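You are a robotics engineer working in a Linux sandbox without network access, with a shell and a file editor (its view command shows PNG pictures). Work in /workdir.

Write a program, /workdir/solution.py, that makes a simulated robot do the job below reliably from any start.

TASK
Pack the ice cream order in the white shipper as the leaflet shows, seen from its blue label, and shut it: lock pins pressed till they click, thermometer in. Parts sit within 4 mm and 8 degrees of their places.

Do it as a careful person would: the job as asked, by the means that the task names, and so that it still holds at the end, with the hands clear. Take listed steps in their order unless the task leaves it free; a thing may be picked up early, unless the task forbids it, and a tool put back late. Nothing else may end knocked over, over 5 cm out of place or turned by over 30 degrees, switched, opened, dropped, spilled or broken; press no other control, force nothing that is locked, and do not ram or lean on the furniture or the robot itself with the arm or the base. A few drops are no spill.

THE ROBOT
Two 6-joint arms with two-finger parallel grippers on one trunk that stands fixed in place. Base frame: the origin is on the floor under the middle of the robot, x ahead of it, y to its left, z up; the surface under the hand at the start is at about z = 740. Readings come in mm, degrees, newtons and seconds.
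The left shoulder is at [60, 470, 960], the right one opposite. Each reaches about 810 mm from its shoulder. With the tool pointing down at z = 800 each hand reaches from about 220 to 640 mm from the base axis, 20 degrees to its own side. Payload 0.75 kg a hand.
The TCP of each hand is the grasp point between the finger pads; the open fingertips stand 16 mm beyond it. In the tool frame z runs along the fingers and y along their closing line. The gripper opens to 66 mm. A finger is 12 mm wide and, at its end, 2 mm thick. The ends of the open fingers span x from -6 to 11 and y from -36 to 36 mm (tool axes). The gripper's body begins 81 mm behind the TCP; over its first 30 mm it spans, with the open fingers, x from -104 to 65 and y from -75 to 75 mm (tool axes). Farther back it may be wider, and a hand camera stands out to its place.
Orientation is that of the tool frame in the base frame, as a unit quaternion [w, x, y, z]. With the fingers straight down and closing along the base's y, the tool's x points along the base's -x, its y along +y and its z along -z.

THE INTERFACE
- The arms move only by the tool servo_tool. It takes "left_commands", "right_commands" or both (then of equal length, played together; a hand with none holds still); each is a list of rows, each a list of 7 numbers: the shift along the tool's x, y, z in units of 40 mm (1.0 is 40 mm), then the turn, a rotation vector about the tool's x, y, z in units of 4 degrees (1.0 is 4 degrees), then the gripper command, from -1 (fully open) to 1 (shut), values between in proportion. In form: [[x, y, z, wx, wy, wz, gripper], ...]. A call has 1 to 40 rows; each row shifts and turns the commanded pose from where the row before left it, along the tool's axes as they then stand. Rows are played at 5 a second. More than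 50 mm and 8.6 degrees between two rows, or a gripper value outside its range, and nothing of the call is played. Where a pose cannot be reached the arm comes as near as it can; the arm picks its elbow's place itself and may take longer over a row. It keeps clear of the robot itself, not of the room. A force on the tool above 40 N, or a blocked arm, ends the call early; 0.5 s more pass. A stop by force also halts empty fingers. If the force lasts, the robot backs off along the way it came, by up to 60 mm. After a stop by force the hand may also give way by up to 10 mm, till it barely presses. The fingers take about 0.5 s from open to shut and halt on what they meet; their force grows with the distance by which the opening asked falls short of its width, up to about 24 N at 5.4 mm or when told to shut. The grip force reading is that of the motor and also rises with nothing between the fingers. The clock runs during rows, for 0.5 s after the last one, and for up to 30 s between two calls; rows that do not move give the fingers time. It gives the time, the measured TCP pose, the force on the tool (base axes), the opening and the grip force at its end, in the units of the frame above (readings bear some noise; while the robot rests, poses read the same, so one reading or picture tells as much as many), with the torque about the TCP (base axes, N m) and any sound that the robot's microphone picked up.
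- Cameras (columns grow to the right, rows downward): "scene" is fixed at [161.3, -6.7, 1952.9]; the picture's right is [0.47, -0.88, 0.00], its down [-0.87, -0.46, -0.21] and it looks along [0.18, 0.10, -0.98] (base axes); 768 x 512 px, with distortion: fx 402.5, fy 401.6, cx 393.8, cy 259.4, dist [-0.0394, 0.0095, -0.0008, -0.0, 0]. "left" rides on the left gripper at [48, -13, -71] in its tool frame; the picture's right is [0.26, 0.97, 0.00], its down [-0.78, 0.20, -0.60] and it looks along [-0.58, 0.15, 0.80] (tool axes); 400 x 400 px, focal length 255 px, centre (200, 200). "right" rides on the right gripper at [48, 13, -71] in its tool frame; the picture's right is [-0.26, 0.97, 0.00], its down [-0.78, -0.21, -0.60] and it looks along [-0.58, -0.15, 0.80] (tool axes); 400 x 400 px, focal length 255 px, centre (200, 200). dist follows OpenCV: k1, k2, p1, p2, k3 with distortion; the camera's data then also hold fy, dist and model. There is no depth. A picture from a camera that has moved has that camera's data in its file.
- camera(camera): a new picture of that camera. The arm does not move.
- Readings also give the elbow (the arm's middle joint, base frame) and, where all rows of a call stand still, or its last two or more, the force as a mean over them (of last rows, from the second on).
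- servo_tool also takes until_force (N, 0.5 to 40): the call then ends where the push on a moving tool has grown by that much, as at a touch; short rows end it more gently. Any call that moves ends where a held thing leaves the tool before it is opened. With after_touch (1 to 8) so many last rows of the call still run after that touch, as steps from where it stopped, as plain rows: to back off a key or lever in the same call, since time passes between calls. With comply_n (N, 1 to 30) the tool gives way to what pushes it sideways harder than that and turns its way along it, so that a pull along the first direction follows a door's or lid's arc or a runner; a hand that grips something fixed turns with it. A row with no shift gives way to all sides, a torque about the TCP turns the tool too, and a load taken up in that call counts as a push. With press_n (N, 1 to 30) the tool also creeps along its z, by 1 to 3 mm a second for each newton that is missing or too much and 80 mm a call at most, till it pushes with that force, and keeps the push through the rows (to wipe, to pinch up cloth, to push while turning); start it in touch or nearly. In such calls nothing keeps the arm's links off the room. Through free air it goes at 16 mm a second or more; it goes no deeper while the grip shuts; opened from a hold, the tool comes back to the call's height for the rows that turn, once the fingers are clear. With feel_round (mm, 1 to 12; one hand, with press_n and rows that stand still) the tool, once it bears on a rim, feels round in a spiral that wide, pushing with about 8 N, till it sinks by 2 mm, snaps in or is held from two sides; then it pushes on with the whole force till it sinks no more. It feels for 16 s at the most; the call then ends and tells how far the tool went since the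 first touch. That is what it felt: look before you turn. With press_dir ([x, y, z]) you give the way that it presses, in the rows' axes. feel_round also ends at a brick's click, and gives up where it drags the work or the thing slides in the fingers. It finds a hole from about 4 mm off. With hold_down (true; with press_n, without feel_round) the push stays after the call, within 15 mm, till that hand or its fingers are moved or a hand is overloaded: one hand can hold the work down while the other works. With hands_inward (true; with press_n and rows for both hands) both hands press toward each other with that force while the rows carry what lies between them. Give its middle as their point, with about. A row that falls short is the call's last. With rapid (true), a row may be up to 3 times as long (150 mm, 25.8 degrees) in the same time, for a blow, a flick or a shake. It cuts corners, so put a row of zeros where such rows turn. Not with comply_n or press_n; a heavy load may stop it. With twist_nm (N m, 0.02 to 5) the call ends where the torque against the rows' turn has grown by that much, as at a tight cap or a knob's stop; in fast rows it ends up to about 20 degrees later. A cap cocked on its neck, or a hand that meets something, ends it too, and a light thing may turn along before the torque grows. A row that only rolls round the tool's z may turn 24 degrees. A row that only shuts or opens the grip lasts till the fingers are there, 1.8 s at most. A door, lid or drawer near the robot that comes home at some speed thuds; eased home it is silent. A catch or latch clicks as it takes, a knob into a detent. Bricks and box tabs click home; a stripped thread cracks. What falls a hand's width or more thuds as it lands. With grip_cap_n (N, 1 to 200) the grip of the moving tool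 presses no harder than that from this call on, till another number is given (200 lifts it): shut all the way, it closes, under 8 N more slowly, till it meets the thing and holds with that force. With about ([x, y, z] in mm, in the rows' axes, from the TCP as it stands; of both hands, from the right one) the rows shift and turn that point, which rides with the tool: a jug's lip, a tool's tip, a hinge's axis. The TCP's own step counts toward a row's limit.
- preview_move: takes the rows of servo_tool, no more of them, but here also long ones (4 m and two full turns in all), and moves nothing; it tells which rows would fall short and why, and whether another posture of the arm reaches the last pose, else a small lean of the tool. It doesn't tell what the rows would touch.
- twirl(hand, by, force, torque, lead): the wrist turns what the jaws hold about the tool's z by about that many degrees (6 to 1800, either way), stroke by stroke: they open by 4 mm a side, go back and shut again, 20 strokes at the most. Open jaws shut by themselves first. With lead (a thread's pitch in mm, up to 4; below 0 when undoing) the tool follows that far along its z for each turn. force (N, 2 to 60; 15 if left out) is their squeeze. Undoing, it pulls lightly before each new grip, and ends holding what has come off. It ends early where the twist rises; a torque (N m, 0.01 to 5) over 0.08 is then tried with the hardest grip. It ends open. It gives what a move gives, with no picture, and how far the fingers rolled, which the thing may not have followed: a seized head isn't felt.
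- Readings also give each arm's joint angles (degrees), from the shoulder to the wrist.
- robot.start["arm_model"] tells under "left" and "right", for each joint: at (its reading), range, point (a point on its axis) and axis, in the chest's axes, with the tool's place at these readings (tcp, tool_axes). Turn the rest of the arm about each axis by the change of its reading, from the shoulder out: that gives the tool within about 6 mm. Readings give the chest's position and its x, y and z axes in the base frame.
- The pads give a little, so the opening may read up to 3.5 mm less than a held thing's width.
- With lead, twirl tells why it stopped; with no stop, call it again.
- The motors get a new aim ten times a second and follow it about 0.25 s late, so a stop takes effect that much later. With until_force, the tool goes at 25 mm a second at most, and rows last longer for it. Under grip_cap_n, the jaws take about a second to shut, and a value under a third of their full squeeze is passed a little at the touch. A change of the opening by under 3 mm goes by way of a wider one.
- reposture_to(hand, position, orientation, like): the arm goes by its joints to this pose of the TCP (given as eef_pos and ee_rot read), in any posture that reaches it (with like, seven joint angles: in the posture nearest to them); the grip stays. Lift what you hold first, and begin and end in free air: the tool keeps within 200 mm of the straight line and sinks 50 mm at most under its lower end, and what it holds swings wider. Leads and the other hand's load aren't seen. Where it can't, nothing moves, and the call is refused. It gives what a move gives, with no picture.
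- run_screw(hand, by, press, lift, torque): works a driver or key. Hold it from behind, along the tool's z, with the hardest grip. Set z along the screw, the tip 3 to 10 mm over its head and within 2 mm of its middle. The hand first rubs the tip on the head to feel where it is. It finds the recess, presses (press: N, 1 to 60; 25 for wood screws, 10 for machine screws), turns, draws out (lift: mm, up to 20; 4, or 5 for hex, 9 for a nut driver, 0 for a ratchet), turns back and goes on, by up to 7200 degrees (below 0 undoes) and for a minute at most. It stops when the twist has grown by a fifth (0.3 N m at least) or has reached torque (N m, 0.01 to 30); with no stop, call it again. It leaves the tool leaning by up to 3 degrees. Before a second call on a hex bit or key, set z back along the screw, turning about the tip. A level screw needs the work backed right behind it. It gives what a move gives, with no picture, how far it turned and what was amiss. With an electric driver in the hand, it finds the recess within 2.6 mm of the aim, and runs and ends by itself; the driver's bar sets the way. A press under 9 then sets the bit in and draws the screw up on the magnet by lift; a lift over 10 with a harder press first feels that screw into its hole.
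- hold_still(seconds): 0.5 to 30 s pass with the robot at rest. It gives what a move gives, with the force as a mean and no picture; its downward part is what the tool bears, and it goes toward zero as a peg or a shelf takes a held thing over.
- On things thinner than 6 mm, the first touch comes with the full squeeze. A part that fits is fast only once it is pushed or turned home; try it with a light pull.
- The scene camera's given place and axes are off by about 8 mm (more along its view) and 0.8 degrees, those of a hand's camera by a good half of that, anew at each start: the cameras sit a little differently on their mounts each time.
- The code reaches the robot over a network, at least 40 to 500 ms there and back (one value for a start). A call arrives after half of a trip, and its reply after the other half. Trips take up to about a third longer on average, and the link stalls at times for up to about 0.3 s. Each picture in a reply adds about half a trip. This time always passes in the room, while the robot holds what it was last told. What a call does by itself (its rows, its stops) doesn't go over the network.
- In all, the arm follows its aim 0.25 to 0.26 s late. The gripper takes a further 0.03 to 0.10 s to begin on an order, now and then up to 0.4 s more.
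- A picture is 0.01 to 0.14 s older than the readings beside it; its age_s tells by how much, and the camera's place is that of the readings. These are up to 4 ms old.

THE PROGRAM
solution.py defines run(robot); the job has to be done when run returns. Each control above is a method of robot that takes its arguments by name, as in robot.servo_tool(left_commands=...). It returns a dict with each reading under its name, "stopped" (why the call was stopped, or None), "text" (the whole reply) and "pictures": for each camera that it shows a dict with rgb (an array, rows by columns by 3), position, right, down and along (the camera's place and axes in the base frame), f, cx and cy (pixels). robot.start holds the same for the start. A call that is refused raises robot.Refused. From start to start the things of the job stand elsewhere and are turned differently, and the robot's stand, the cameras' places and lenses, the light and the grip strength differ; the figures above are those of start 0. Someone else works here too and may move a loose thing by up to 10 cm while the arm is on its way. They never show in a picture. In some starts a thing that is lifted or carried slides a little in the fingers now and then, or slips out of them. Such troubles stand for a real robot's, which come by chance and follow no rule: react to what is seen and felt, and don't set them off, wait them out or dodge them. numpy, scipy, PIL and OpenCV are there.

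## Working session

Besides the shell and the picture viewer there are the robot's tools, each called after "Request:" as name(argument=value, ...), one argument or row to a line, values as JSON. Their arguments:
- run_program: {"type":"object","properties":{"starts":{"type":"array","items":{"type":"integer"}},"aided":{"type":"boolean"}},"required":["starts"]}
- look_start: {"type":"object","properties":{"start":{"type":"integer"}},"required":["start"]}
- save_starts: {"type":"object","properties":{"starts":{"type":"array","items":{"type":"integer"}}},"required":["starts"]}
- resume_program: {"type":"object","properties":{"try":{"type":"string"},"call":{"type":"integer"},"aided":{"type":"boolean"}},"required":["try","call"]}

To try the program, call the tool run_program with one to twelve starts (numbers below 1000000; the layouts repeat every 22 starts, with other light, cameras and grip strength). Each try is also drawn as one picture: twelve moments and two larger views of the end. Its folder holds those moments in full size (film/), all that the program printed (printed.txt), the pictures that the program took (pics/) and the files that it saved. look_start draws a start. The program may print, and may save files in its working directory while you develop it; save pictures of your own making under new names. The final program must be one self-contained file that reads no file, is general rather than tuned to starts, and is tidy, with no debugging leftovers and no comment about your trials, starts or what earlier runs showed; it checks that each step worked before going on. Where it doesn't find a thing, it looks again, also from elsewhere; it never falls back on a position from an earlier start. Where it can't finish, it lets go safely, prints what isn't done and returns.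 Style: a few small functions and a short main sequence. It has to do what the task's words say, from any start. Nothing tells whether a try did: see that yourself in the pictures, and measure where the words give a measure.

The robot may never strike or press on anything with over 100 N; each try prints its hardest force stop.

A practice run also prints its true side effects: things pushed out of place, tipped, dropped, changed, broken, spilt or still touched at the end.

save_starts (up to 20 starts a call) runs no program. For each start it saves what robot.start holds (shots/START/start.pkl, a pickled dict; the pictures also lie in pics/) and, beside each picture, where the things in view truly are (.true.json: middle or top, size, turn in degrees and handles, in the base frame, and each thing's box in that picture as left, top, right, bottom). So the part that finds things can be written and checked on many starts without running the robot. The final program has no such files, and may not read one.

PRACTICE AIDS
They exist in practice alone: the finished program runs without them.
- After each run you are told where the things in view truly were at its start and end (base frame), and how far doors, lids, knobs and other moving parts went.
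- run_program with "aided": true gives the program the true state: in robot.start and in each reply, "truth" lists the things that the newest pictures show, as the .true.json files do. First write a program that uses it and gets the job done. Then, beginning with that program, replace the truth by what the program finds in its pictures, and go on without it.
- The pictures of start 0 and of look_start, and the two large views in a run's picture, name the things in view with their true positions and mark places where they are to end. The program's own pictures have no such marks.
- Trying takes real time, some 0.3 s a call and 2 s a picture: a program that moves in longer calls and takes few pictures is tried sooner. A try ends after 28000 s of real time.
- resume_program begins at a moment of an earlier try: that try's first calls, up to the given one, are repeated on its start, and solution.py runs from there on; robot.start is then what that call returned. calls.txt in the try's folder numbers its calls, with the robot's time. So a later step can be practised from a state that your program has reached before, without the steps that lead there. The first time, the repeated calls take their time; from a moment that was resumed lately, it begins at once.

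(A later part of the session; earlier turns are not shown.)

```bash
cd /workdir && cat src/d_belief.py src/e_vision.py src/f_arm.py
```

```text
# ---------------------------------------------------------------- what is believed

class Belief:
    """The mean and covariance of everything uncertain."""

    def __init__(self):
        self.mean, self.cov = np.zeros(0), np.zeros((0, 0))

    def add(self, sigmas):
        slot = slice(len(self.mean), len(self.mean) + len(sigmas))
        self.mean, self.cov = np.pad(self.mean, (0, len(sigmas))), np.pad(self.cov, (0, len(sigmas)))
        self.reset(slot, sigmas)
        return slot

    def reset(self, slot, sigmas):
        self.mean[slot] = self.cov[slot] = self.cov[:, slot] = 0
        self.widen(slot, sigmas)

    def widen(self, slot, sigmas, axes=np.eye(6)):
        self.cov[slot, slot] += axes @ np.diag(np.square(sigmas) + 1e-6) @ axes.T

    def root(self, used):
        """A matrix that turns unit noise into likely changes, as far as they touch the used entries."""
        return np.linalg.solve(np.linalg.cholesky(self.cov[np.ix_(used, used)]), self.cov[used]).T


def turning(pose, axis):
    """The twist, about the base's origin, of a degree's turn about an axis of the pose."""
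    (x, y, z), (a, b, c) = pose[:3, 3], np.radians(pose[:3, axis])
    return np.array([y * c - z * b, z * a - x * c, x * b - y * a, a, b, c])


class Body:
    """A frame with an uncertain pose that rides on its parent, if it has one."""

    def __init__(self, belief, parent=None, local=np.eye(4), sigmas=(0,) * 6):
        self.belief, self.parent, self.base = belief, parent, local
        self.slot = belief.add(sigmas)

    @property
    def local(self):
        return self.base @ to_pose(self.belief.mean[self.slot])

    @property
    def pose(self):
        return self.parent.pose @ self.local if self.parent else self.local

    def twists(self):
        """How each entry of the belief moves this body."""
        twists = self.parent.twists() if self.parent else np.zeros((6, len(self.belief.mean)))
        pose, own = self.pose, twists[:, self.slot]
        own[:3, :3], own[:, 3:] = pose[:3, :3], np.transpose([turning(pose, axis) for axis in (X, Y, Z)])
        return twists

    def put(self, pose, parent=None):
        """Forgets what was known and believes this pose in the base frame."""
        self.parent, self.base = parent, inv(parent.pose) @ pose if parent else pose
        self.belief.reset(self.slot, np.zeros(6))

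    def doubt(self, sigmas, frame):
        """Grows less sure of the pose, along and about the axes of the frame."""
        frame, axes = inv(self.pose) @ frame, np.zeros((6, 6))
        axes[:3, :3] = axes[3:, 3:] = frame[:3, :3]
        axes[:3, 3:] = np.transpose([turning(frame, axis)[:3] for axis in (X, Y, Z)])
        self.belief.widen(self.slot, sigmas, axes)


class Thing(Body):
    """A body that can be seen."""

    def __init__(self, belief, name, kind):
        super().__init__(belief)
        self.name, self.kind, self.shape, self.found, self.home = name, kind, kind.shape, False, None

    @property
    def middle(self):
        return carry(self.pose, self.shape.middle)

    def loosen(self, shift, turn, tip=0.0):
        """Allows that the thing has slid and turned on its support, and has tipped."""
        self.doubt([shift, shift, tip / 2, tip, tip, turn], at(*self.middle))


# ---------------------------------------------------------------- seeing

COLOURS = {  # hue, leeway of hue, least and most saturation, least and most brightness
    "white": (0, 999, -1, 0.28, 0.42, 2), "dark": (0, 999, -1, 0.3, -1, 0.55),
    "blue": (218, 14, 0.35, 2, 0.1, 2), "ice": (200, 12, 0.3, 2, 0.2, 2),
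    "card": (30, 9, 0.45, 2, 0.1, 2), "pink": (340, 17, 0.18, 0.68, 0.25, 2),
    "brown": (16, 9, 0.35, 2, 0.08, 0.75), "green": (100, 30, 0.25, 2, 0.1, 2),
    "red": (0, 9, 0.55, 2, 0.2, 2)}
WAYS = 8


def within(values, low, high, soft):
    return np.clip(np.minimum(values - low, high - values) / soft + 0.5, 0, 1)


class View:
    """A picture freed of distortion, with maps of its edges and colours and of what the arms cover."""

    def __init__(self, picture, camera, screens):
        f = picture["f"]
        self.lens = np.array([[f, 0, picture["cx"] - 0.5], [0, picture.get("fy", f), picture["cy"] - 0.5], [0, 0, 1]])
        rgb = np.ascontiguousarray(picture["rgb"], np.float32)
        if "dist" in picture:
            rgb = cv2.undistort(rgb, self.lens, np.array(picture["dist"], float))
        self.image, self.size = cv2.GaussianBlur(rgb, (0, 0), 0.6), np.array(rgb.shape[1::-1])
        self.camera, self.pose, self.matches, self._cues = camera, camera.pose, {}, {}
        covered = np.pad(np.zeros(self.size[::-1] - 2, np.uint8), 1, constant_values=1)
        for shape, pose in screens:
            self.paint(covered, shape, pose)
        self.clear = cv2.dilate(covered, np.ones((7, 7), np.uint8)) == 0

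    def project(self, points):
        seen = carry(inv(self.pose), points) @ self.lens.T
        return seen[..., :2] / np.maximum(seen[..., 2:], 1e-3)

    def paint(self, canvas, shape, pose):
        """Fills the shape's silhouette."""
        for solid in shape.solids:
            corners = carry(inv(self.pose) @ pose, solid.corners)
            front, back = corners[corners[:, Z] >= 3], corners[corners[:, Z] < 3]
            cuts = [a + (b - a) * (a[Z] - 3) / (a[Z] - b[Z]) for a in front for b in back]
            if len(front):
                spots = self.project(carry(self.pose, np.vstack([front, *cuts])))
                cv2.fillConvexPoly(canvas, cv2.convexHull(spots.round().astype(np.int32)), 1)

    def pixels(self, spots):
        u, v = np.moveaxis(np.clip(spots + 0.5, 0, self.size - 1).astype(np.int32), -1, 0)
        return v, u

    def cues(self, reach):
        """Maps that tell whether an edge of each direction, or each colour, is within reach."""
        if reach not in self._cues:
            if reach < 0:
                self._cues[reach] = np.array([*self._edge_maps(), *self._colour_maps()]) * self.clear
            else:
                disc = cv2.getStructuringElement(cv2.MORPH_ELLIPSE, (2 * reach + 1,) * 2)
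                self._cues[reach] = np.array([cv2.GaussianBlur(cv2.dilate(layer, disc), (0, 0), reach / 2 + 0.6)
                                              for layer in self.cues(-1)]) * self.clear
                self._cues[reach][:WAYS] -= self._cues[reach][:WAYS].mean(0) * 0.4
        return self._cues[reach]

    def discount(self, parts):
        """Takes out of the cues what the known shapes explain."""
        self._cues = {}
        cues, explained = self.cues(-1), np.zeros((WAYS, *self.clear.shape), np.uint8)
        for shape, pose in parts:
            marks, inside = Marks(self, shape, pose, [], 3000), np.zeros_like(explained[0])
            spots = self.pixels(self.project(carry(pose, marks.points[:marks.count])))
            for turn in (-1, 0, 1):
                explained[((marks.layers[:marks.count] + turn) % WAYS, *spots)] = 1
            self.paint(inside, shape, pose)
            inside = self.clear & (inside > 0)
            if inside.any():
                cues[WAYS:, inside] *= 1 - np.median(cues[WAYS:, inside], 1, keepdims=True)
        cues[:WAYS] *= [1 - 0.7 * cv2.dilate(layer, np.ones((5, 5), np.uint8)) for layer in explained]

    def _edge_maps(self):
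        gx, gy = (cv2.Sobel(self.image, -1, *way) / 8 for way in ((1, 0), (0, 1)))
        xx, xy, yy = (np.einsum("ijk,ijk->ij", a, b) for a, b in ((gx, gx), (gx, gy), (gy, gy)))
        for angle in np.arange(WAYS) * np.pi / WAYS:
            c, s = float(np.cos(angle)), float(np.sin(angle))
            share = (c * c * xx + 2 * c * s * xy + s * s * yy) / (xx + yy + 12)
            yield share * share * share

    def _colour_maps(self):
        hue, saturation, value = cv2.split(cv2.cvtColor(self.image / 255, cv2.COLOR_RGB2HSV))
        for middle, leeway, s0, s1, v0, v1 in COLOURS.values():
            off = abs(hue - middle)
            yield (within(np.minimum(off, 360 - off), -99, leeway, 5)
                   * within(saturation, s0, s1, 0.1) * within(value, v0, v1, 0.1))

    def rate(self, spots, marks, reach):
        """How well the marks would suit the picture at these spots, or at each set of spots."""
        return self.cues(reach)[(marks.layers, *self.pixels(spots))] @ marks.weights

    def nearest_edges(self, spots, normals, reach):
        """The way along each normal to the likeliest edge, and how distinct that is."""
        steps = np.arange(-reach - 1.5, reach + 1.6, 0.5)
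        probes = spots[:, None] + normals[:, None] * steps[:, None]
        aside = normals[:, None, ::-1] * [1.5, -1.5]
        profile = sum(cv2.remap(self.image, (probes + k * aside).astype(np.float32), None, cv2.INTER_LINEAR,
                                borderMode=cv2.BORDER_REPLICATE) for k in (-1, 0, 1)) / 3
        rise = norm(profile[:, 2:] - profile[:, :-2], axis=2)
        before, here, after, steps = rise[:, :-2], rise[:, 1:-1], rise[:, 2:], steps[2:-2]
        merit = ((here > before) & (here >= after) & (here > 3.5)) * np.sqrt(np.minimum(here, 40))
        best = np.arange(len(spots)), (merit * np.exp(-np.square(steps / reach))).argmax(1)
        before, here, after = before[best], here[best], after[best]
        fine = np.clip(0.25 * (before - after) / np.minimum(before - 2 * here + after, -1e-6), -0.5, 0.5)
        return steps[best[1]] + fine, (merit[best] > 0) * np.minimum(here / 20, 1)


class Marks:
    """Points of a shape that a view should show: first points on edges, then coloured ones."""

    def __init__(self, view, shape, pose, screens=None, most=400):
        eye = carry(inv(pose), view.pose[:3, 3])
        facing = ((eye - shape.points)[:, None] * shape.sides).sum(2) > 0
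        edge = np.flatnonzero(np.where(shape.sharp, facing.any(1), facing[:, 0] != facing[:, 1]))
        points = carry(pose, shape.points[edge])
        along = view.project(points + shape.tangents[edge] @ pose[:3, :3].T) - view.project(points)
        need = shape.ranks[edge] / np.minimum(norm(along, axis=1) * shape.lengths[edge] / 3 + 1e-9, 1)
        keep = np.argsort(need)[:(need < 1).sum()]
        keep = keep[self._shown(view, shape, pose, shape.points[edge[keep]], screens)]
        spots, normals, keep = view.project(points[keep]), unit(along[keep])[:, ::-1] * [1, -1], keep[:most]
        self.count, self.normals = len(keep), normals[:most]
        one, other = cKDTree(spots).query_pairs(4.5, output_type="ndarray").T
        rivals = ((abs((normals[one] * normals[other]).sum(1)) > 0.9)
                  & (abs((normals[one] * (spots[one] - spots[other])).sum(1)) > 1))
        self.crowded = np.isin(np.arange(self.count), np.r_[one[rivals], other[rivals]])
        skin = np.flatnonzero((((eye - shape.skin) * shape.skin_normals).sum(1) > 0) & (shape.skin_colours != ""))
        skin = skin[self._shown(view, shape, pose, shape.skin[skin], screens)]
        patches = [skin[shape.skin_colours[skin] == colour][:20] for colour in COLOURS]
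        sizes = np.array([len(patch) for patch in patches])
        ways = np.round(np.arctan2(*self.normals.T[::-1]) / np.pi * WAYS).astype(int) % WAYS
        self.points = np.vstack([shape.points[edge[keep]], shape.skin[np.concatenate(patches)]])
        self.layers = np.r_[ways, np.repeat(WAYS + np.arange(len(COLOURS)), sizes)]
        rarity = np.bincount(ways, minlength=WAYS)[ways] ** -0.5
        self.weights = np.r_[rarity / rarity.sum(), 1 / (np.repeat(sizes, sizes) * (sizes > 0).sum())]

    @staticmethod
    def _shown(view, shape, pose, points, screens):
        shown = np.ones(len(points), bool)
        if screens is not None:
            shown = view.clear[view.pixels(view.project(carry(pose, points)))]
        for screen, place, margin in [(shape, pose, -0.15)] + [(*other, 0.4) for other in screens or ()]:
            if shown.any():
                back = inv(place)
                shown[shown] = ~screen.hides(carry(back, view.pose[:3, 3]), carry(back @ pose, points[shown]), margin)
        return shown


def pixel_slopes(view, points):
    """How the points' pixels move with each entry of a twist."""
    seen = carry(inv(view.pose), points)
    slopes = (np.eye(2, 3) - (seen[:, :2] / seen[:, 2:])[..., None] * [0, 0, 1]) @ view.pose[:3, :3].T
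    slopes *= view.lens[0, 0] / seen[:, Z, None, None]
    return np.concatenate([slopes, np.cross(points[:, None], slopes)], 2)


def likeliest_change(view, marks, spots, slopes):
    """Searches, from coarse to fine, the change (in sigmas) that lays the marks on the picture."""
    _, sizes, ways = np.linalg.svd(slopes.reshape(2 * len(spots), -1), full_matrices=False)
    sizes /= np.sqrt(len(spots))
    if sizes[0] < 0.6:
        return np.zeros(slopes.shape[-1])
    ways, sizes = ways[sizes > 0.2], sizes[sizes > 0.2]
    moves = (slopes @ ways.T).reshape(-1, len(sizes)).T
    reaches = [reach for reach in (5, 2) if sizes[0] > reach] + [0, 0]
    count = int(np.clip(4 * np.prod(np.maximum(1, 5 * sizes / (reaches[0] + 2))), 300, 20000))
    tries = RANDOM.normal(0, 1.3, (count, len(sizes)))
    for reach in reaches:
        scores = view.rate(spots + (tries @ moves).reshape(len(tries), -1, 2), marks, reach)
        best = tries[np.argsort(0.004 * np.square(tries).sum(1) - scores)[:30]]
        jitter = RANDOM.normal(0, np.minimum(0.7, (reach + 1) / 2 / sizes), (20 + 10 * reach, *best.shape))
        tries = np.vstack([best, *(best + jitter)])
    return best[0] @ ways


def fit(view, thing, screens, least):
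    """Lays the thing's edges on the picture and, if enough of them match, learns from that.

    Gives the share of the edges that match, or None if too little of the thing is in view.
    """
    belief, prior = thing.belief, thing.belief.mean

    def assume(mean):
        belief.mean = mean
        view.pose = view.camera.pose
        return thing.pose

    marks = Marks(view, thing.shape, assume(prior), screens, 120)
    if marks.count < 12:
        return None
    twists = thing.twists() - view.camera.twists()
    root = belief.root(np.flatnonzero(abs(twists).sum(0) > 1e-6))
    twists = twists @ root
    points = carry(thing.pose, marks.points)
    change = likeliest_change(view, marks, view.project(points), pixel_slopes(view, points) @ twists)
    marks = Marks(view, thing.shape, assume(prior + root @ change), screens)
    share = None
    for reach in (3, 2, 1.5, 1.5) * (marks.count >= 12):
        points = carry(assume(prior + root @ change), marks.points[:marks.count])
        offsets, distinct = view.nearest_edges(view.project(points), marks.normals, reach)
        slopes = np.einsum("ij,ijk->ik", marks.normals, pixel_slopes(view, points)) @ twists
        wanted, trust = offsets + slopes @ change, thing.kind.trust * np.where(marks.crowded, 0.15, 1)
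        for _ in range(4):
            weights = trust * distinct / (1 + np.square((wanted - slopes @ change) * 3 / reach))
            sureness = np.eye(len(change)) + slopes.T * weights @ slopes
            change = np.linalg.solve(sureness, slopes.T @ (weights * wanted))
        share = np.mean((abs(wanted - slopes @ change) < 0.9) & (distinct > 0))
    if share is not None and share >= least:
        belief.cov += root @ (inv(sureness) - np.eye(len(change))) @ root.T
        prior = prior + root @ change
    assume(prior)
    return share


def colour_share(view, shape, pose, screens):
    """How much of the shape shows its own colour."""
    marks = Marks(view, shape, pose, screens)
    spots = view.pixels(view.project(carry(pose, marks.points[marks.count:])))
    shares = view.cues(-1)[(marks.layers[marks.count:], *spots)]
    note("colour", len(shares), shares.sum())  #D
    return shares.sum() / max(len(shares), 8) if any(shape.skin_colours) else 1.0


def rate_poses(views, shape, poses, reach):
    """How well a shape suits the pictures at each of many similar poses."""
    total, seen = np.zeros(len(poses)), np.zeros(len(poses))
    typical = poses[len(poses) // 2]
    for view in views:
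        if view.clear[view.pixels(view.project(carry(poses, shape.middle)))].any():
            marks = Marks(view, shape, typical, most=50 if reach else 120)
            spots = view.project(carry(poses, marks.points))
            total += view.rate(spots, marks, reach) / marks.weights.sum()
            seen += view.clear[view.pixels(spots[:, ::4])].mean(1)
    return total / (seen + 0.5)


def hunt(views, shape, groups):
    """The best few poses, best first, as (rating, pose), refined from groups of similar poses."""
    def best_of(poses, reach):
        ratings = rate_poses(views, shape, poses, reach)
        return ratings.max(), poses[ratings.argmax()]

    def nearby(pose, stride):
        x, y, yaw = RANDOM.normal(0, stride, (3, 300))
        middle = at(*carry(pose, shape.middle))
        return at(x, y) @ middle @ about(Z, yaw * 50 / shape.radius) @ inv(middle) @ pose

    finds = [best_of(poses, 5) for poses in groups if len(poses)]
    for reach, stride, count in ((2, 3 + shape.radius / 25, 40), (0, 3, 12), (0, 1, 6)):
        finds.sort(key=lambda find: -find[0])
        finds = [best_of(nearby(pose, stride), reach) for _, pose in finds[:count]]
    return sorted(finds, key=lambda find: -find[0])


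# ---------------------------------------------------------------- moving an arm

FRICTION = np.array([0.15, 0.95, 0.38, 0.12, 0.22, 0.22])
PLAY = np.full(6, 0.07)
OPEN = 66.0


def camera_pose(position, right, down, along):
    u, _, v = np.linalg.svd(np.transpose([right, down, along]))
    pose = at(*position)
    pose[:3, :3] = u @ v
    return pose


class Arm:
    """An arm whose joints stand off their readings and trail their commands."""

    def __init__(self, robot, belief, name, side):
        self.robot, self.belief, self.name, self.side = robot, belief, name, side
        self.offset, self.play = belief.add([1.5, 1, 1, 3, 1.5, 3]), belief.add(PLAY)
        mount = camera_pose((48, -13 * side, -71), (0.257 * side, 0.9664, 0),
                            (-0.7754, 0.206 * side, -0.597), (-0.5768, 0.1535 * side, 0.8023))
        self.camera = Body(belief, self, mount, (4, 4, 8, 0.6, 0.6, 0.6))
        self.bias, self.friction = np.zeros(6), FRICTION.copy()
        self.other = self.command = self.held = self.grasp = None
        self.opening, self.angles = OPEN, np.zeros(6)
        self.read(robot.start)

    def read(self, reply):
        """Takes in a reply's readings; the tool's pose gives the joint angles more finely than they read."""
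        w, x, y, z = reply[self.name + "_ee_rot"]
        read = at(*reply[self.name + "_eef_pos"])
        read[:3, :3] = Rotation.from_quat([x, y, z, w]).as_matrix()
        angles = np.delete(np.array(reply[self.name + "_joint angles"], float), 2)
        errors = to_step(inv(read) @ tool_pose(self.side, angles + 0.01 * np.eye(7, 6)))
        slopes = (errors[:6] - errors[6]) / 0.01
        angles -= np.linalg.solve(slopes @ slopes.T + 2 * np.eye(6), slopes @ errors[6])
        travel = abs(angles - self.angles).max()
        if travel > 0.06:
            self.belief.reset(self.play, PLAY)
            self.belief.widen(self.offset, np.full(6, 0.002 * np.sqrt(travel)))
        self.angles, self.width = angles, reply[self.name + "_grip_width"]

    @property
    def error(self):
        return self.belief.mean[self.offset] + self.belief.mean[self.play]

    @property
    def joints(self):
        return self.angles + self.error

    @property
    def pose(self):
        return tool_pose(self.side, self.joints)

    def twists(self):
        twists = np.zeros((6, len(self.belief.mean)))
        frames = zip(link_frames(self.side, self.joints), JOINT_AXES)
        twists[:, self.offset] = twists[:, self.play] = np.transpose(
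            [turning(frame, axis) * (-self.side if axis == Z else 1) for frame, axis in frames])
        return twists

    def parts(self):
        """The shapes of the arm with their poses, the two fingers first."""
        frames = link_frames(self.side, self.joints)
        return ([(FINGERS[s], frames[-1] @ at(y=s * self.width / 2)) for s in BOTH] + [(PALM, frames[-1])]
                + [(shape, frames[k]) for k, shape in LINKS.items()])

    def sag(self, angles):
        """How far the command must lead the joints to bear the arm's weight."""
        lever = 1.5 * np.sin(np.radians(angles[1] + 11)) + np.sin(np.radians(angles[1] + angles[2]))
        return self.bias + [0, -0.55 * lever, -0.3, 0, 0, 0]

    def take_command(self):
        """Gives the arm a command that is known exactly, where it stands."""
        self.command = tool_pose(self.side, self.angles + self.sag(self.angles))
        x, y, z, w = Rotation.from_matrix(self.command[:3, :3]).as_quat().tolist()
        self.read(self.robot.reposture_to(hand=self.name, position=self.command[:3, 3].tolist(),
                                          orientation=[w, x, y, z]))

    def send(self, commands):
        """Plays commanded poses, one for each row."""
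        rows = []
        for command in commands:
            for pose in between(self.command, command, 48, 8.3):
                step = to_step(inv(self.command) @ pose) / [40, 40, 40, 4, 4, 4]
                rows.append([*step.tolist(), float(1 - 2 * self.opening / OPEN)])
                self.command = pose
        for first in range(0, len(rows), 40):
            reply = self.robot.servo_tool(**{self.name + "_commands": rows[first:first + 40]})
            self.read(reply)
            self.other.read(reply)
            if reply["stopped"] or "out of reach" in reply["text"]:
                self.command = tool_pose(self.side, self.angles)
                raise Trouble(f"the {self.name} arm stopped early: {reply['stopped'] or 'out of reach'}")
        return reply

    def follow(self, path, learn=True):
        """Goes through true joint angles, leading each joint by its friction, and rests without a lead."""
        start, stand, ways, commands = self.angles, self.angles, np.zeros(6), []
        for angles in np.asarray(path) - self.error:
            moves = abs(angles - stand) > 0.045
            ways, stand = np.where(moves, np.sign(angles - stand), ways), np.where(moves, angles, stand)
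            commands.append(angles + self.sag(angles) + ways * self.friction)
        reply = self.send(tool_pose(self.side, commands + [commands[-1]] * 2 + [angles + self.sag(angles)]))
        short = (angles - self.angles) * ways
        MOVES.append((self.side, learn, start, angles, self.angles, ways, self.sag(angles), self.friction))  #D
        if learn:
            self.bias += np.clip(short, -0.5, 0.5) * ways * 0.4
            self.friction = np.clip(self.friction + short * 0.08, FRICTION / 2, FRICTION * 2)
        return reply

    def swing(self, *stations):
        """Goes fast by the joints through the given joint angles."""
        self.follow(np.vstack([joint_way(self.side, a, b) for a, b in zip((self.joints, *stations), stations)]))

    def slide(self, pose, stride=12.0, learn=True):
        """Goes straight to a true pose."""
        path = solve_joints(self.side, between(self.pose, pose, stride))
        if np.isnan(path).any():
            raise Trouble(f"the {self.name} arm does not reach that far")
        return self.follow(path, learn)

    def settle(self, pose, leeway=0.5, stride=12.0):
        """Goes straight to a true pose and corrects till it is there."""
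        for _ in range(4):
            self.slide(pose, stride)
            if norm((self.pose - pose)[:3, 3] * [1, 1, 0.4]) < leeway:
                break

    def grip(self, opening):
        self.opening = float(np.clip(opening, 0, OPEN))
        return self.send([self.command] * 2)


def joint_way(side, start, end):
    """Joint angles from start to end, a row's length apart."""
    poses = tool_pose(side, np.linspace(start, end, 9))
    steps = to_step(inv(poses[:-1]) @ poses[1:])
    rows = 8 * max(norm(steps[:, :3], axis=1).max() / 34, norm(steps[:, 3:], axis=1).max() / 7.5)
    return np.linspace(start, end, int(rows) + 2)[1:]
```

```bash
cd /workdir && cat src/g_world.py src/h_moves.py src/i_find.py
```

```text
# ---------------------------------------------------------------- the table and what is on it

class Terrain:
    """A map of the heights of shapes on the table."""
    CORNER, SIZE = np.array([100, -900]), np.array([900, 2000])

    def __init__(self, parts):
        heights = np.zeros(self.SIZE[::-1], np.uint8)
        solids = [carry(pose, solid.corners) for shape, pose in parts for solid in shape.solids]
        for corners in sorted(solids, key=lambda corners: corners[:, Z].max()):
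            outline = cv2.convexHull((corners[:, :2] - self.CORNER).round().astype(np.int32))
            cv2.fillConvexPoly(heights, outline, int(np.clip(corners[:, Z].max() - TABLE + 0.5, 0, 255)))
        self.grown = {0: heights}

    def height(self, points, margin=0):
        """The greatest height within the margin of each point."""
        if margin not in self.grown:
            disc = cv2.getStructuringElement(cv2.MORPH_ELLIPSE, (2 * margin + 1,) * 2)
            self.grown[margin] = cv2.dilate(self.grown[0], disc)
        x, y = np.moveaxis(np.clip(points[..., :2] - self.CORNER + 0.5, 0, self.SIZE - 1).astype(int), -1, 0)
        return TABLE + self.grown[margin][y, x]

    def gap(self, points, margin):
        """How far each set of points stays above everything within the margin."""
        return (points[..., Z] - self.height(points, margin)).min(-1)


@dataclass(eq=False)
class Place:
    """Where a thing of a kind may rest, on a host or on the table, and how deep the way in is."""
    kind: Kind
    host: Thing
    local: np.ndarray
    depth: float

    @property
    def pose(self):
        return self.host.pose @ self.local if self.host else self.local

    def misfit(self, pose):
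        """How far a thing with this pose is from the place, and by what angle."""
        offset, middle = inv(self.pose) @ pose, self.kind.shape.middle
        cosine = offset[Z, Z] if self.kind.spins == ROUND else min(offset[Z, Z], abs(offset[X, X]))
        return norm(carry(offset, middle) - middle), np.degrees(np.arccos(np.clip(cosine, -1, 1)))


def leaflet(shipper, lid):
    """The seats in the leaflet's order. The label is on the shipper's -y side, so -x is its left."""
    across = about(Z, 90)
    return ([Place(LONG, shipper, at(z=18), 28)]
            + [Place(SHORT, shipper, at(33 * s, 0, 18) @ across, 40) for s in BOTH]
            + [Place(CUPS[flavour], shipper, at(x, 33.5 * s, 18), 44)
               for flavour, x in (("strawberry", -66.5), ("chocolate", 0), ("pistachio", 66.5)) for s in BOTH]
            + [Place(BRICK, shipper, at(0, 88.5 * s, 18), 79) for s in BOTH]
            + [Place(BRICK, shipper, at(121.5 * s, 0, 18) @ across, 79) for s in BOTH]
            + [Place(LID, shipper, at(z=85), 15)]
            + [Place(PIN, shipper, at(169 * s, 0, 71), 26) for s in BOTH]
            + [Place(THERMOMETER, lid, at(z=11), 45)])


MATCH = 0.55


class World:
    def __init__(self, robot):
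        self.robot, self.belief, self.things = robot, Belief(), []
        self.left, self.right = self.arms = [Arm(robot, self.belief, *arm) for arm in (("left", 1), ("right", -1))]
        self.left.other, self.right.other = self.right, self.left
        picture = robot.start["pictures"]["scene"]
        stand = camera_pose(*(picture[key] for key in ("position", "right", "down", "along")))
        self.scene = Body(self.belief, None, stand, (8, 8, 18, 0.7, 0.7, 0.7))
        self.shipper, self.lid = self.add("shipper", SHIPPER), self.add("lid", LID)
        self.rack, self.tray = self.add("divider rack", RACK), self.add("brick tray", TRAY)
        self.dividers = [self.add("long divider", LONG)] + [self.add("short divider", SHORT) for _ in BOTH]
        self.bricks = [self.add("ice brick", BRICK) for _ in TRAY_SLOTS]
        self.cups = [self.add(flavour + " cup", kind) for flavour, kind in CUPS.items() for _ in BOTH]
        self.pins = [self.add("lock pin", PIN) for _ in BOTH]
        self.thermometer = self.add("thermometer", THERMOMETER)
        self.seats, self.room = leaflet(self.shipper, self.lid), None

    def add(self, name, kind):
        self.things.append(Thing(self.belief, name, kind))
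        return self.things[-1]

    def known(self):
        return [thing for thing in self.things if thing.found and getattr(thing.parent, "found", True)]

    def parts(self, *but):
        return [(thing.shape, thing.pose) for thing in self.known() if thing not in but]

    def terrain(self, *but):
        return Terrain(self.parts(self.left.held, self.right.held, *but))

    def picture(self, arm=None, masked=True):
        """A view from an arm's camera, or else from the scene camera."""
        name, camera = (arm.name, arm.camera) if arm else ("scene", self.scene)
        screens = arm.parts()[:2] + arm.other.parts() if arm else self.left.parts() + self.right.parts()
        return View(self.robot.camera(camera=name)["pictures"][name], camera, screens * masked)

    def match(self, view, thing):
        """Fits one thing; tells whether it is there, or None if it is not in view."""
        share = fit(view, thing, self.parts(thing), MATCH)
        view.matches[thing] = None if share is None else bool(share >= MATCH)
        view.shares = getattr(view, "shares", []) + [(thing, share)]  #D
        return view.matches[thing]

    def look(self, arm=None):
        """Takes a picture and fits all that it shows, the most telling things first."""
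        view = self.picture(arm)
        counts = {thing: Marks(view, thing.shape, thing.pose, []).count for thing in self.known()}
        for thing in sorted(counts, key=lambda thing: (thing.parent in self.arms, -counts[thing])):
            if counts[thing] >= 12:
                self.match(view, thing)
        seen(self, view)  #D
        return view


# ---------------------------------------------------------------- getting about

def strain(arm, joints):
    """A cost for postures that grows toward the arm's limits and is infinite beyond them."""
    angles = joints - arm.error
    cost = (np.square(np.maximum(45 - angles[..., 2], 0) / 14) + np.square(np.maximum(30 - angles[..., 4], 0) / 12)
            + np.square(angles[..., 3] / 90) + np.square(angles[..., 5] / 150))
    return np.where(((angles > JOINT_LOW) & (angles < JOINT_HIGH)).all(-1), cost, np.inf)


def raised(arm, pose, height):
    """The pose lifted by a height, and drawn toward the shoulder as far as the arm's length asks."""
    pose = at(z=height) @ pose
    wrist = carry(pose, [0, 0, -HAND]) - SHOULDER * [1, arm.side, 1]
    excess = norm(wrist[:2]) - np.sqrt(600.5 ** 2 - wrist[Z] ** 2)
    return at(*-unit(wrist[:2]) * max(excess, 0)) @ pose


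def hand_points(arm):
    """Points all over the hand and what it holds, in the tool's frame."""
    points = [finger_points(max(arm.width, arm.opening)), PALM_POINTS]
    if arm.held:
        points.append(carry(arm.held.local, arm.held.shape.points[::5]))
    return np.vstack(points)


def elbow_room(arm, joints):
    """How far the arm keeps from the other one in each posture."""
    frames = link_frames(arm.side, joints)
    points = np.concatenate([carry(frames[-1], hand_points(arm)[::3]), carry(frames[-1], PALM.corners),
                             carry(frames[2], LINKS[2].points[::20])], -2)
    others = arm.other.parts() + [(thing.shape, thing.pose) for thing in [arm.other.held] if thing]
    return np.min([shape.distance(carry(inv(pose), points.reshape(-1, 3))).reshape(len(joints), -1).min(1)
                   for shape, pose in others], 0)


def way_to(world, arm, goal):
    """Joint angles up from where the hand is, over everything, and down to a pose."""
    terrain, points = world.terrain(), hand_points(arm)
    for level in TABLE + np.arange(20, 300, 15):
        up, down = (solve_joints(arm.side, np.array([raised(arm, end, height) for height in climb(
            level - carry(end, points)[:, Z].min())])) for end in (arm.pose, goal))
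        over = joint_way(arm.side, up[-1], down[-1])
        if terrain.gap(carry(tool_pose(arm.side, np.vstack([up[-1], over])), points), 22).min() > 20:
            return np.vstack([up, over, down[::-1]])
    raise Trouble(f"the {arm.name} arm has no free way")


def climb(height):
    """Heights for the rows of a rise that begins gently."""
    heights = [0.0]
    while heights[-1] < height:
        heights.append(min(heights[-1] + min(5 + 0.6 * heights[-1], 25), height))
    return heights


def travel(world, arm, goal):
    """Takes the hand to a pose; the other arm steps back first if it is in the way."""
    path = way_to(world, arm, goal)
    if elbow_room(arm, path).min() < 45 and not arm.other.held:
        step_back(world, arm.other)
    arm.follow(path)


def step_back(world, arm):
    arm.follow(way_to(world, arm, at(330, 450 * arm.side, 980) @ about(Y, 180)))


def park(world, arm):
    """Swings the arm off the table, where it hides nothing from the scene camera."""
    arm.follow(way_to(world, arm, at(20, 250 * arm.side, 1020) @ about(Z, -100 * arm.side) @ about(Y, 180)))


FOCUS = np.array([12.0, 0.0, 70.0])


def viewpoint(world, arm, point, distance, dislike):
    """A free pose from which the arm's camera sees the point; dislike rates sight lines and postures."""
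    yaw, pitch, roll, far = RANDOM.uniform([-180, -30, -20, 0.9], [180, 60, 20, 2.2], (4000, 4)).T
    turns = about(Z, yaw) @ about(X, roll) @ about(Y, 180 - pitch)
    eye = arm.camera.local[:3, 3]
    sights = carry(turns, unit(FOCUS - eye))
    poses = at(*(point - sights * far[:, None] * distance - carry(turns, eye)).T) @ turns
    joints = solve_joints(arm.side, poses)
    costs = strain(arm, joints) / 3 + np.nan_to_num(
        4 * abs(far - 1) + dislike(sights, joints) + abs(joints - arm.joints).max(1) / 120)
    best = np.argsort(costs)[:min(300, np.isfinite(costs).sum())]
    terrain, points = world.terrain(), carry(poses[best], hand_points(arm))
    rays = point - sights[best, None] * np.arange(50, 250, 8)[:, None]
    best = best[(terrain.gap(points, 22) > 25) & (abs(points[..., X] - 445).max(1) < 295) & (terrain.gap(rays, 8) > 0)]
    for k in best:
        if elbow_room(arm, joints[k:k + 1]) > 60:
            return poses[k]
    return None


def from_above(sights, joints):
    return 8 * (1 + sights[:, Z])


def look_at(world, arm, point, distance=250, dislike=from_above):
    """A view of a point from a good place, or None if the arm has no such place."""
    pose = viewpoint(world, arm, point, distance, dislike)
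    if pose is None:
        return None
    if not arm.held:
        arm.opening = OPEN
    travel(world, arm, pose)
    return world.look(arm)


# ---------------------------------------------------------------- finding things

AREA = (np.array([210.0, -720.0]), np.array([810.0, 880.0]))


def resting_poses(terrain, stance, yaws, area, tile, stride):
    """Groups of poses, tile by tile and yaw by yaw, in which a thing may rest in an area."""
    steps = grid(*[np.arange(0, tile, stride)] * 2)
    for corner in grid(*(np.arange(low, high, tile) for low, high in zip(*area))):
        spots = corner + steps
        heights = terrain.height(spots)
        for yaw in yaws:
            yield at(*spots.T, heights) @ about(Z, yaw) @ stance


def yaws_for(kind, stance, step):
    """The yaws that make a difference to a thing in a stance."""
    return np.arange(0, 360 / len(kind.spins) if abs(stance[Z, Z]) > 0.9 else 360, step)


def haunts(world, kind, area):
    """For each stance, the groups of poses in which a thing may be in an area."""
    terrain = world.terrain()
    for stance in kind.stances:
        yaws = yaws_for(kind, stance, 24 if kind.shape.radius < 50 else 10)
        yield [*resting_poses(terrain, stance, yaws, area, 210, 10),
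               *(np.array([world.rack.pose @ socket]) for socket in kind.sockets if stance is kind.stances[0])]


def candidates(world, thing, views, area):
    """Likely poses of a lost thing in an area, best first, with their ratings."""
    finds, taken = [], world.parts()
    for view in views:
        view.discount(taken)
    for groups in haunts(world, thing.kind, area):
        others = list(taken)
        for rating, pose in hunt(views, thing.shape, groups):
            if all(shape.distance(carry(inv(place) @ pose, thing.shape.bulk)) > 3 for shape, place in others):
                finds.append((rating, pose))
                others.append((thing.shape, pose))
        finds.sort(key=lambda find: -find[0])
        if finds and finds[0][0] > 0.35 and area is AREA:
            break
    return finds


def find_furniture(world, view):
    """Finds the shipper, the lid and the two trays, with what stands in their slots."""
    for thing, load, slots in ((world.lid, [], []), (world.shipper, [], []),
                               (world.rack, world.dividers, RACK_SLOTS), (world.tray, world.bricks, TRAY_SLOTS)):
        shape = joined([(thing.shape, np.eye(4))] + [(part.shape, slot) for part, slot in zip(load, slots)])
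        groups = resting_poses(Terrain([]), np.eye(4), range(0, 360 if load else 180, 12), AREA, 315, 15)
        rating, pose = hunt([view], shape, groups)[0]
        note("furniture", thing.name, rating, to_step(pose))  #D
        thing.put(pose)
        thing.loosen(25, 3)
        for part, slot in zip(load, slots):
            part.put(pose @ slot, thing)
            part.loosen(1.5, 0.5)
        for part in [thing] + load:
            part.found = True
        own, thing.shape = thing.shape, shape
        fit(view, thing, [], 0.3)
        thing.shape = own


def calibrate(world, arm, points):
    """Learns the errors of an arm and its camera from views of the points in varied postures."""
    fingers, views, postures = Thing(world.belief, "fingers", Kind(fingers_shape(arm.width))), [], []
    fingers.put(arm.pose, arm)

    def sameness(sights, joints):
        return from_above(sights, joints) / 2 + sum(
            3 * np.exp(-norm((joints - other)[:, 3:] / [25, 25, 70], axis=1)) for other in postures)

    for point in points:
        pose = viewpoint(world, arm, point, 380, sameness)
        if pose is not None:
            travel(world, arm, pose)
            if len(views) < 2:
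                share = fit(world.picture(arm, masked=False), fingers, [], MATCH)
                note("fingers", share, world.belief.mean[arm.camera.slot])  #D
            views.append(world.look(arm))
            postures.append(arm.joints)
            note("offset", world.belief.mean[arm.offset], np.sqrt(np.diag(world.belief.cov))[arm.offset])  #D
    return views


def inspect(world, point, distance, dislike=from_above):
    """A view of a point by the nearer arm, else by the other."""
    for arm in world.arms[::1 if point[Y] > 0 else -1]:
        view = None if arm.held else look_at(world, arm, point, distance, dislike)
        if view:
            return view
    return world.look()


def aslant(sights, joints):
    return 8 * abs(sights[:, Z] + 0.8)


def find(world, thing, views, area):
    """Looks closely at the likeliest places of a thing till one proves right."""
    before = thing.pose
    for rating, pose in candidates(world, thing, views, area)[:3]:
        note("candidate", thing.name, rating, to_step(pose))  #D
        if thing is world.shipper and pose[:3, X] @ before[:3, X] < 0:
            pose = pose @ about(Z, 180)
        thing.put(pose)
        thing.loosen(6, 5, 3)
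        thing.found = True
        view = inspect(world, thing.middle, 150 + thing.shape.radius, aslant)
        if view.matches.get(thing) and colour_share(view, thing.shape, thing.pose, world.parts(thing)) > 0.3:
            return True
        thing.found = False
    thing.put(before)
    return False


def find_again(world, thing):
    """Searches for a thing near its last place, then all over the table."""
    last = np.r_[np.clip(thing.middle[:2], *AREA), TABLE]
    views = [inspect(world, last, 380), inspect(world, last, 380, aslant)]
    if find(world, thing, views, (last[:2] - 210, last[:2] + 200)):
        return
    for _ in range(2):
        views = [inspect(world, point, 400) for point in grid([350, 550], range(-400, 700, 250), [TABLE])]
        for arm in world.arms:
            park(world, arm)
        if find(world, thing, [world.look()] + views, AREA):
            return
    raise Trouble(f"the {thing.name} is not to be found")


def find_label(world):
    """Turns the shipper's frame so that the blue label is on its -y side."""
    shipper = world.shipper
    poses = sorted(shipper.pose @ about(Z, [0, 180]), key=lambda pose: -pose[X, Y] - pose[Y, Y])
    for pose in poses * 2:
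        shipper.put(pose)
        shipper.loosen(3, 1)
        wanted = unit(pose[:3, :3] @ [0, 1, -1])
        view = inspect(world, carry(pose, LABEL.middle), 280, lambda sights, _: 6 * norm(sights - wanted, axis=1))
        if colour_share(view, LABEL, shipper.pose, world.parts(shipper) + [(LID.shape, pose @ at(z=49))]) > 0.4:
            return
    raise Trouble("the shipper's label is not to be seen")


def survey(world):
    """Finds everything, and learns the arms' errors on the way."""
    for arm in world.arms:
        arm.take_command()
        park(world, arm)
    scene = world.picture()
    find_furniture(world, scene)
    rack, tray = world.rack.pose, world.tray.pose
    views = calibrate(world, world.left, [world.shipper.middle, world.lid.middle, world.shipper.middle,
                                          *carry(rack, [(130, 0, 0), (-50, 0, 0), (-230, 0, 0)])])[-3:]
    step_back(world, world.left)
    views += calibrate(world, world.right, carry(tray, [(50, 100, 40), (50, 0, 40), (0, 200, 40), (-100, 80, 0),
                                                        (-100, -150, 0), (100, -200, 0)]))[-3:]
    scene.pose = world.scene.pose
    for thing in world.cups + world.pins + [world.thermometer]:
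        if not find(world, thing, [scene] + views, AREA):
            find_again(world, thing)
    find_label(world)
    corners = np.vstack([carry(thing.pose, thing.shape.corners) for thing in world.things[:4]])[:, :2]
    world.room = corners.min(0), corners.max(0)
```

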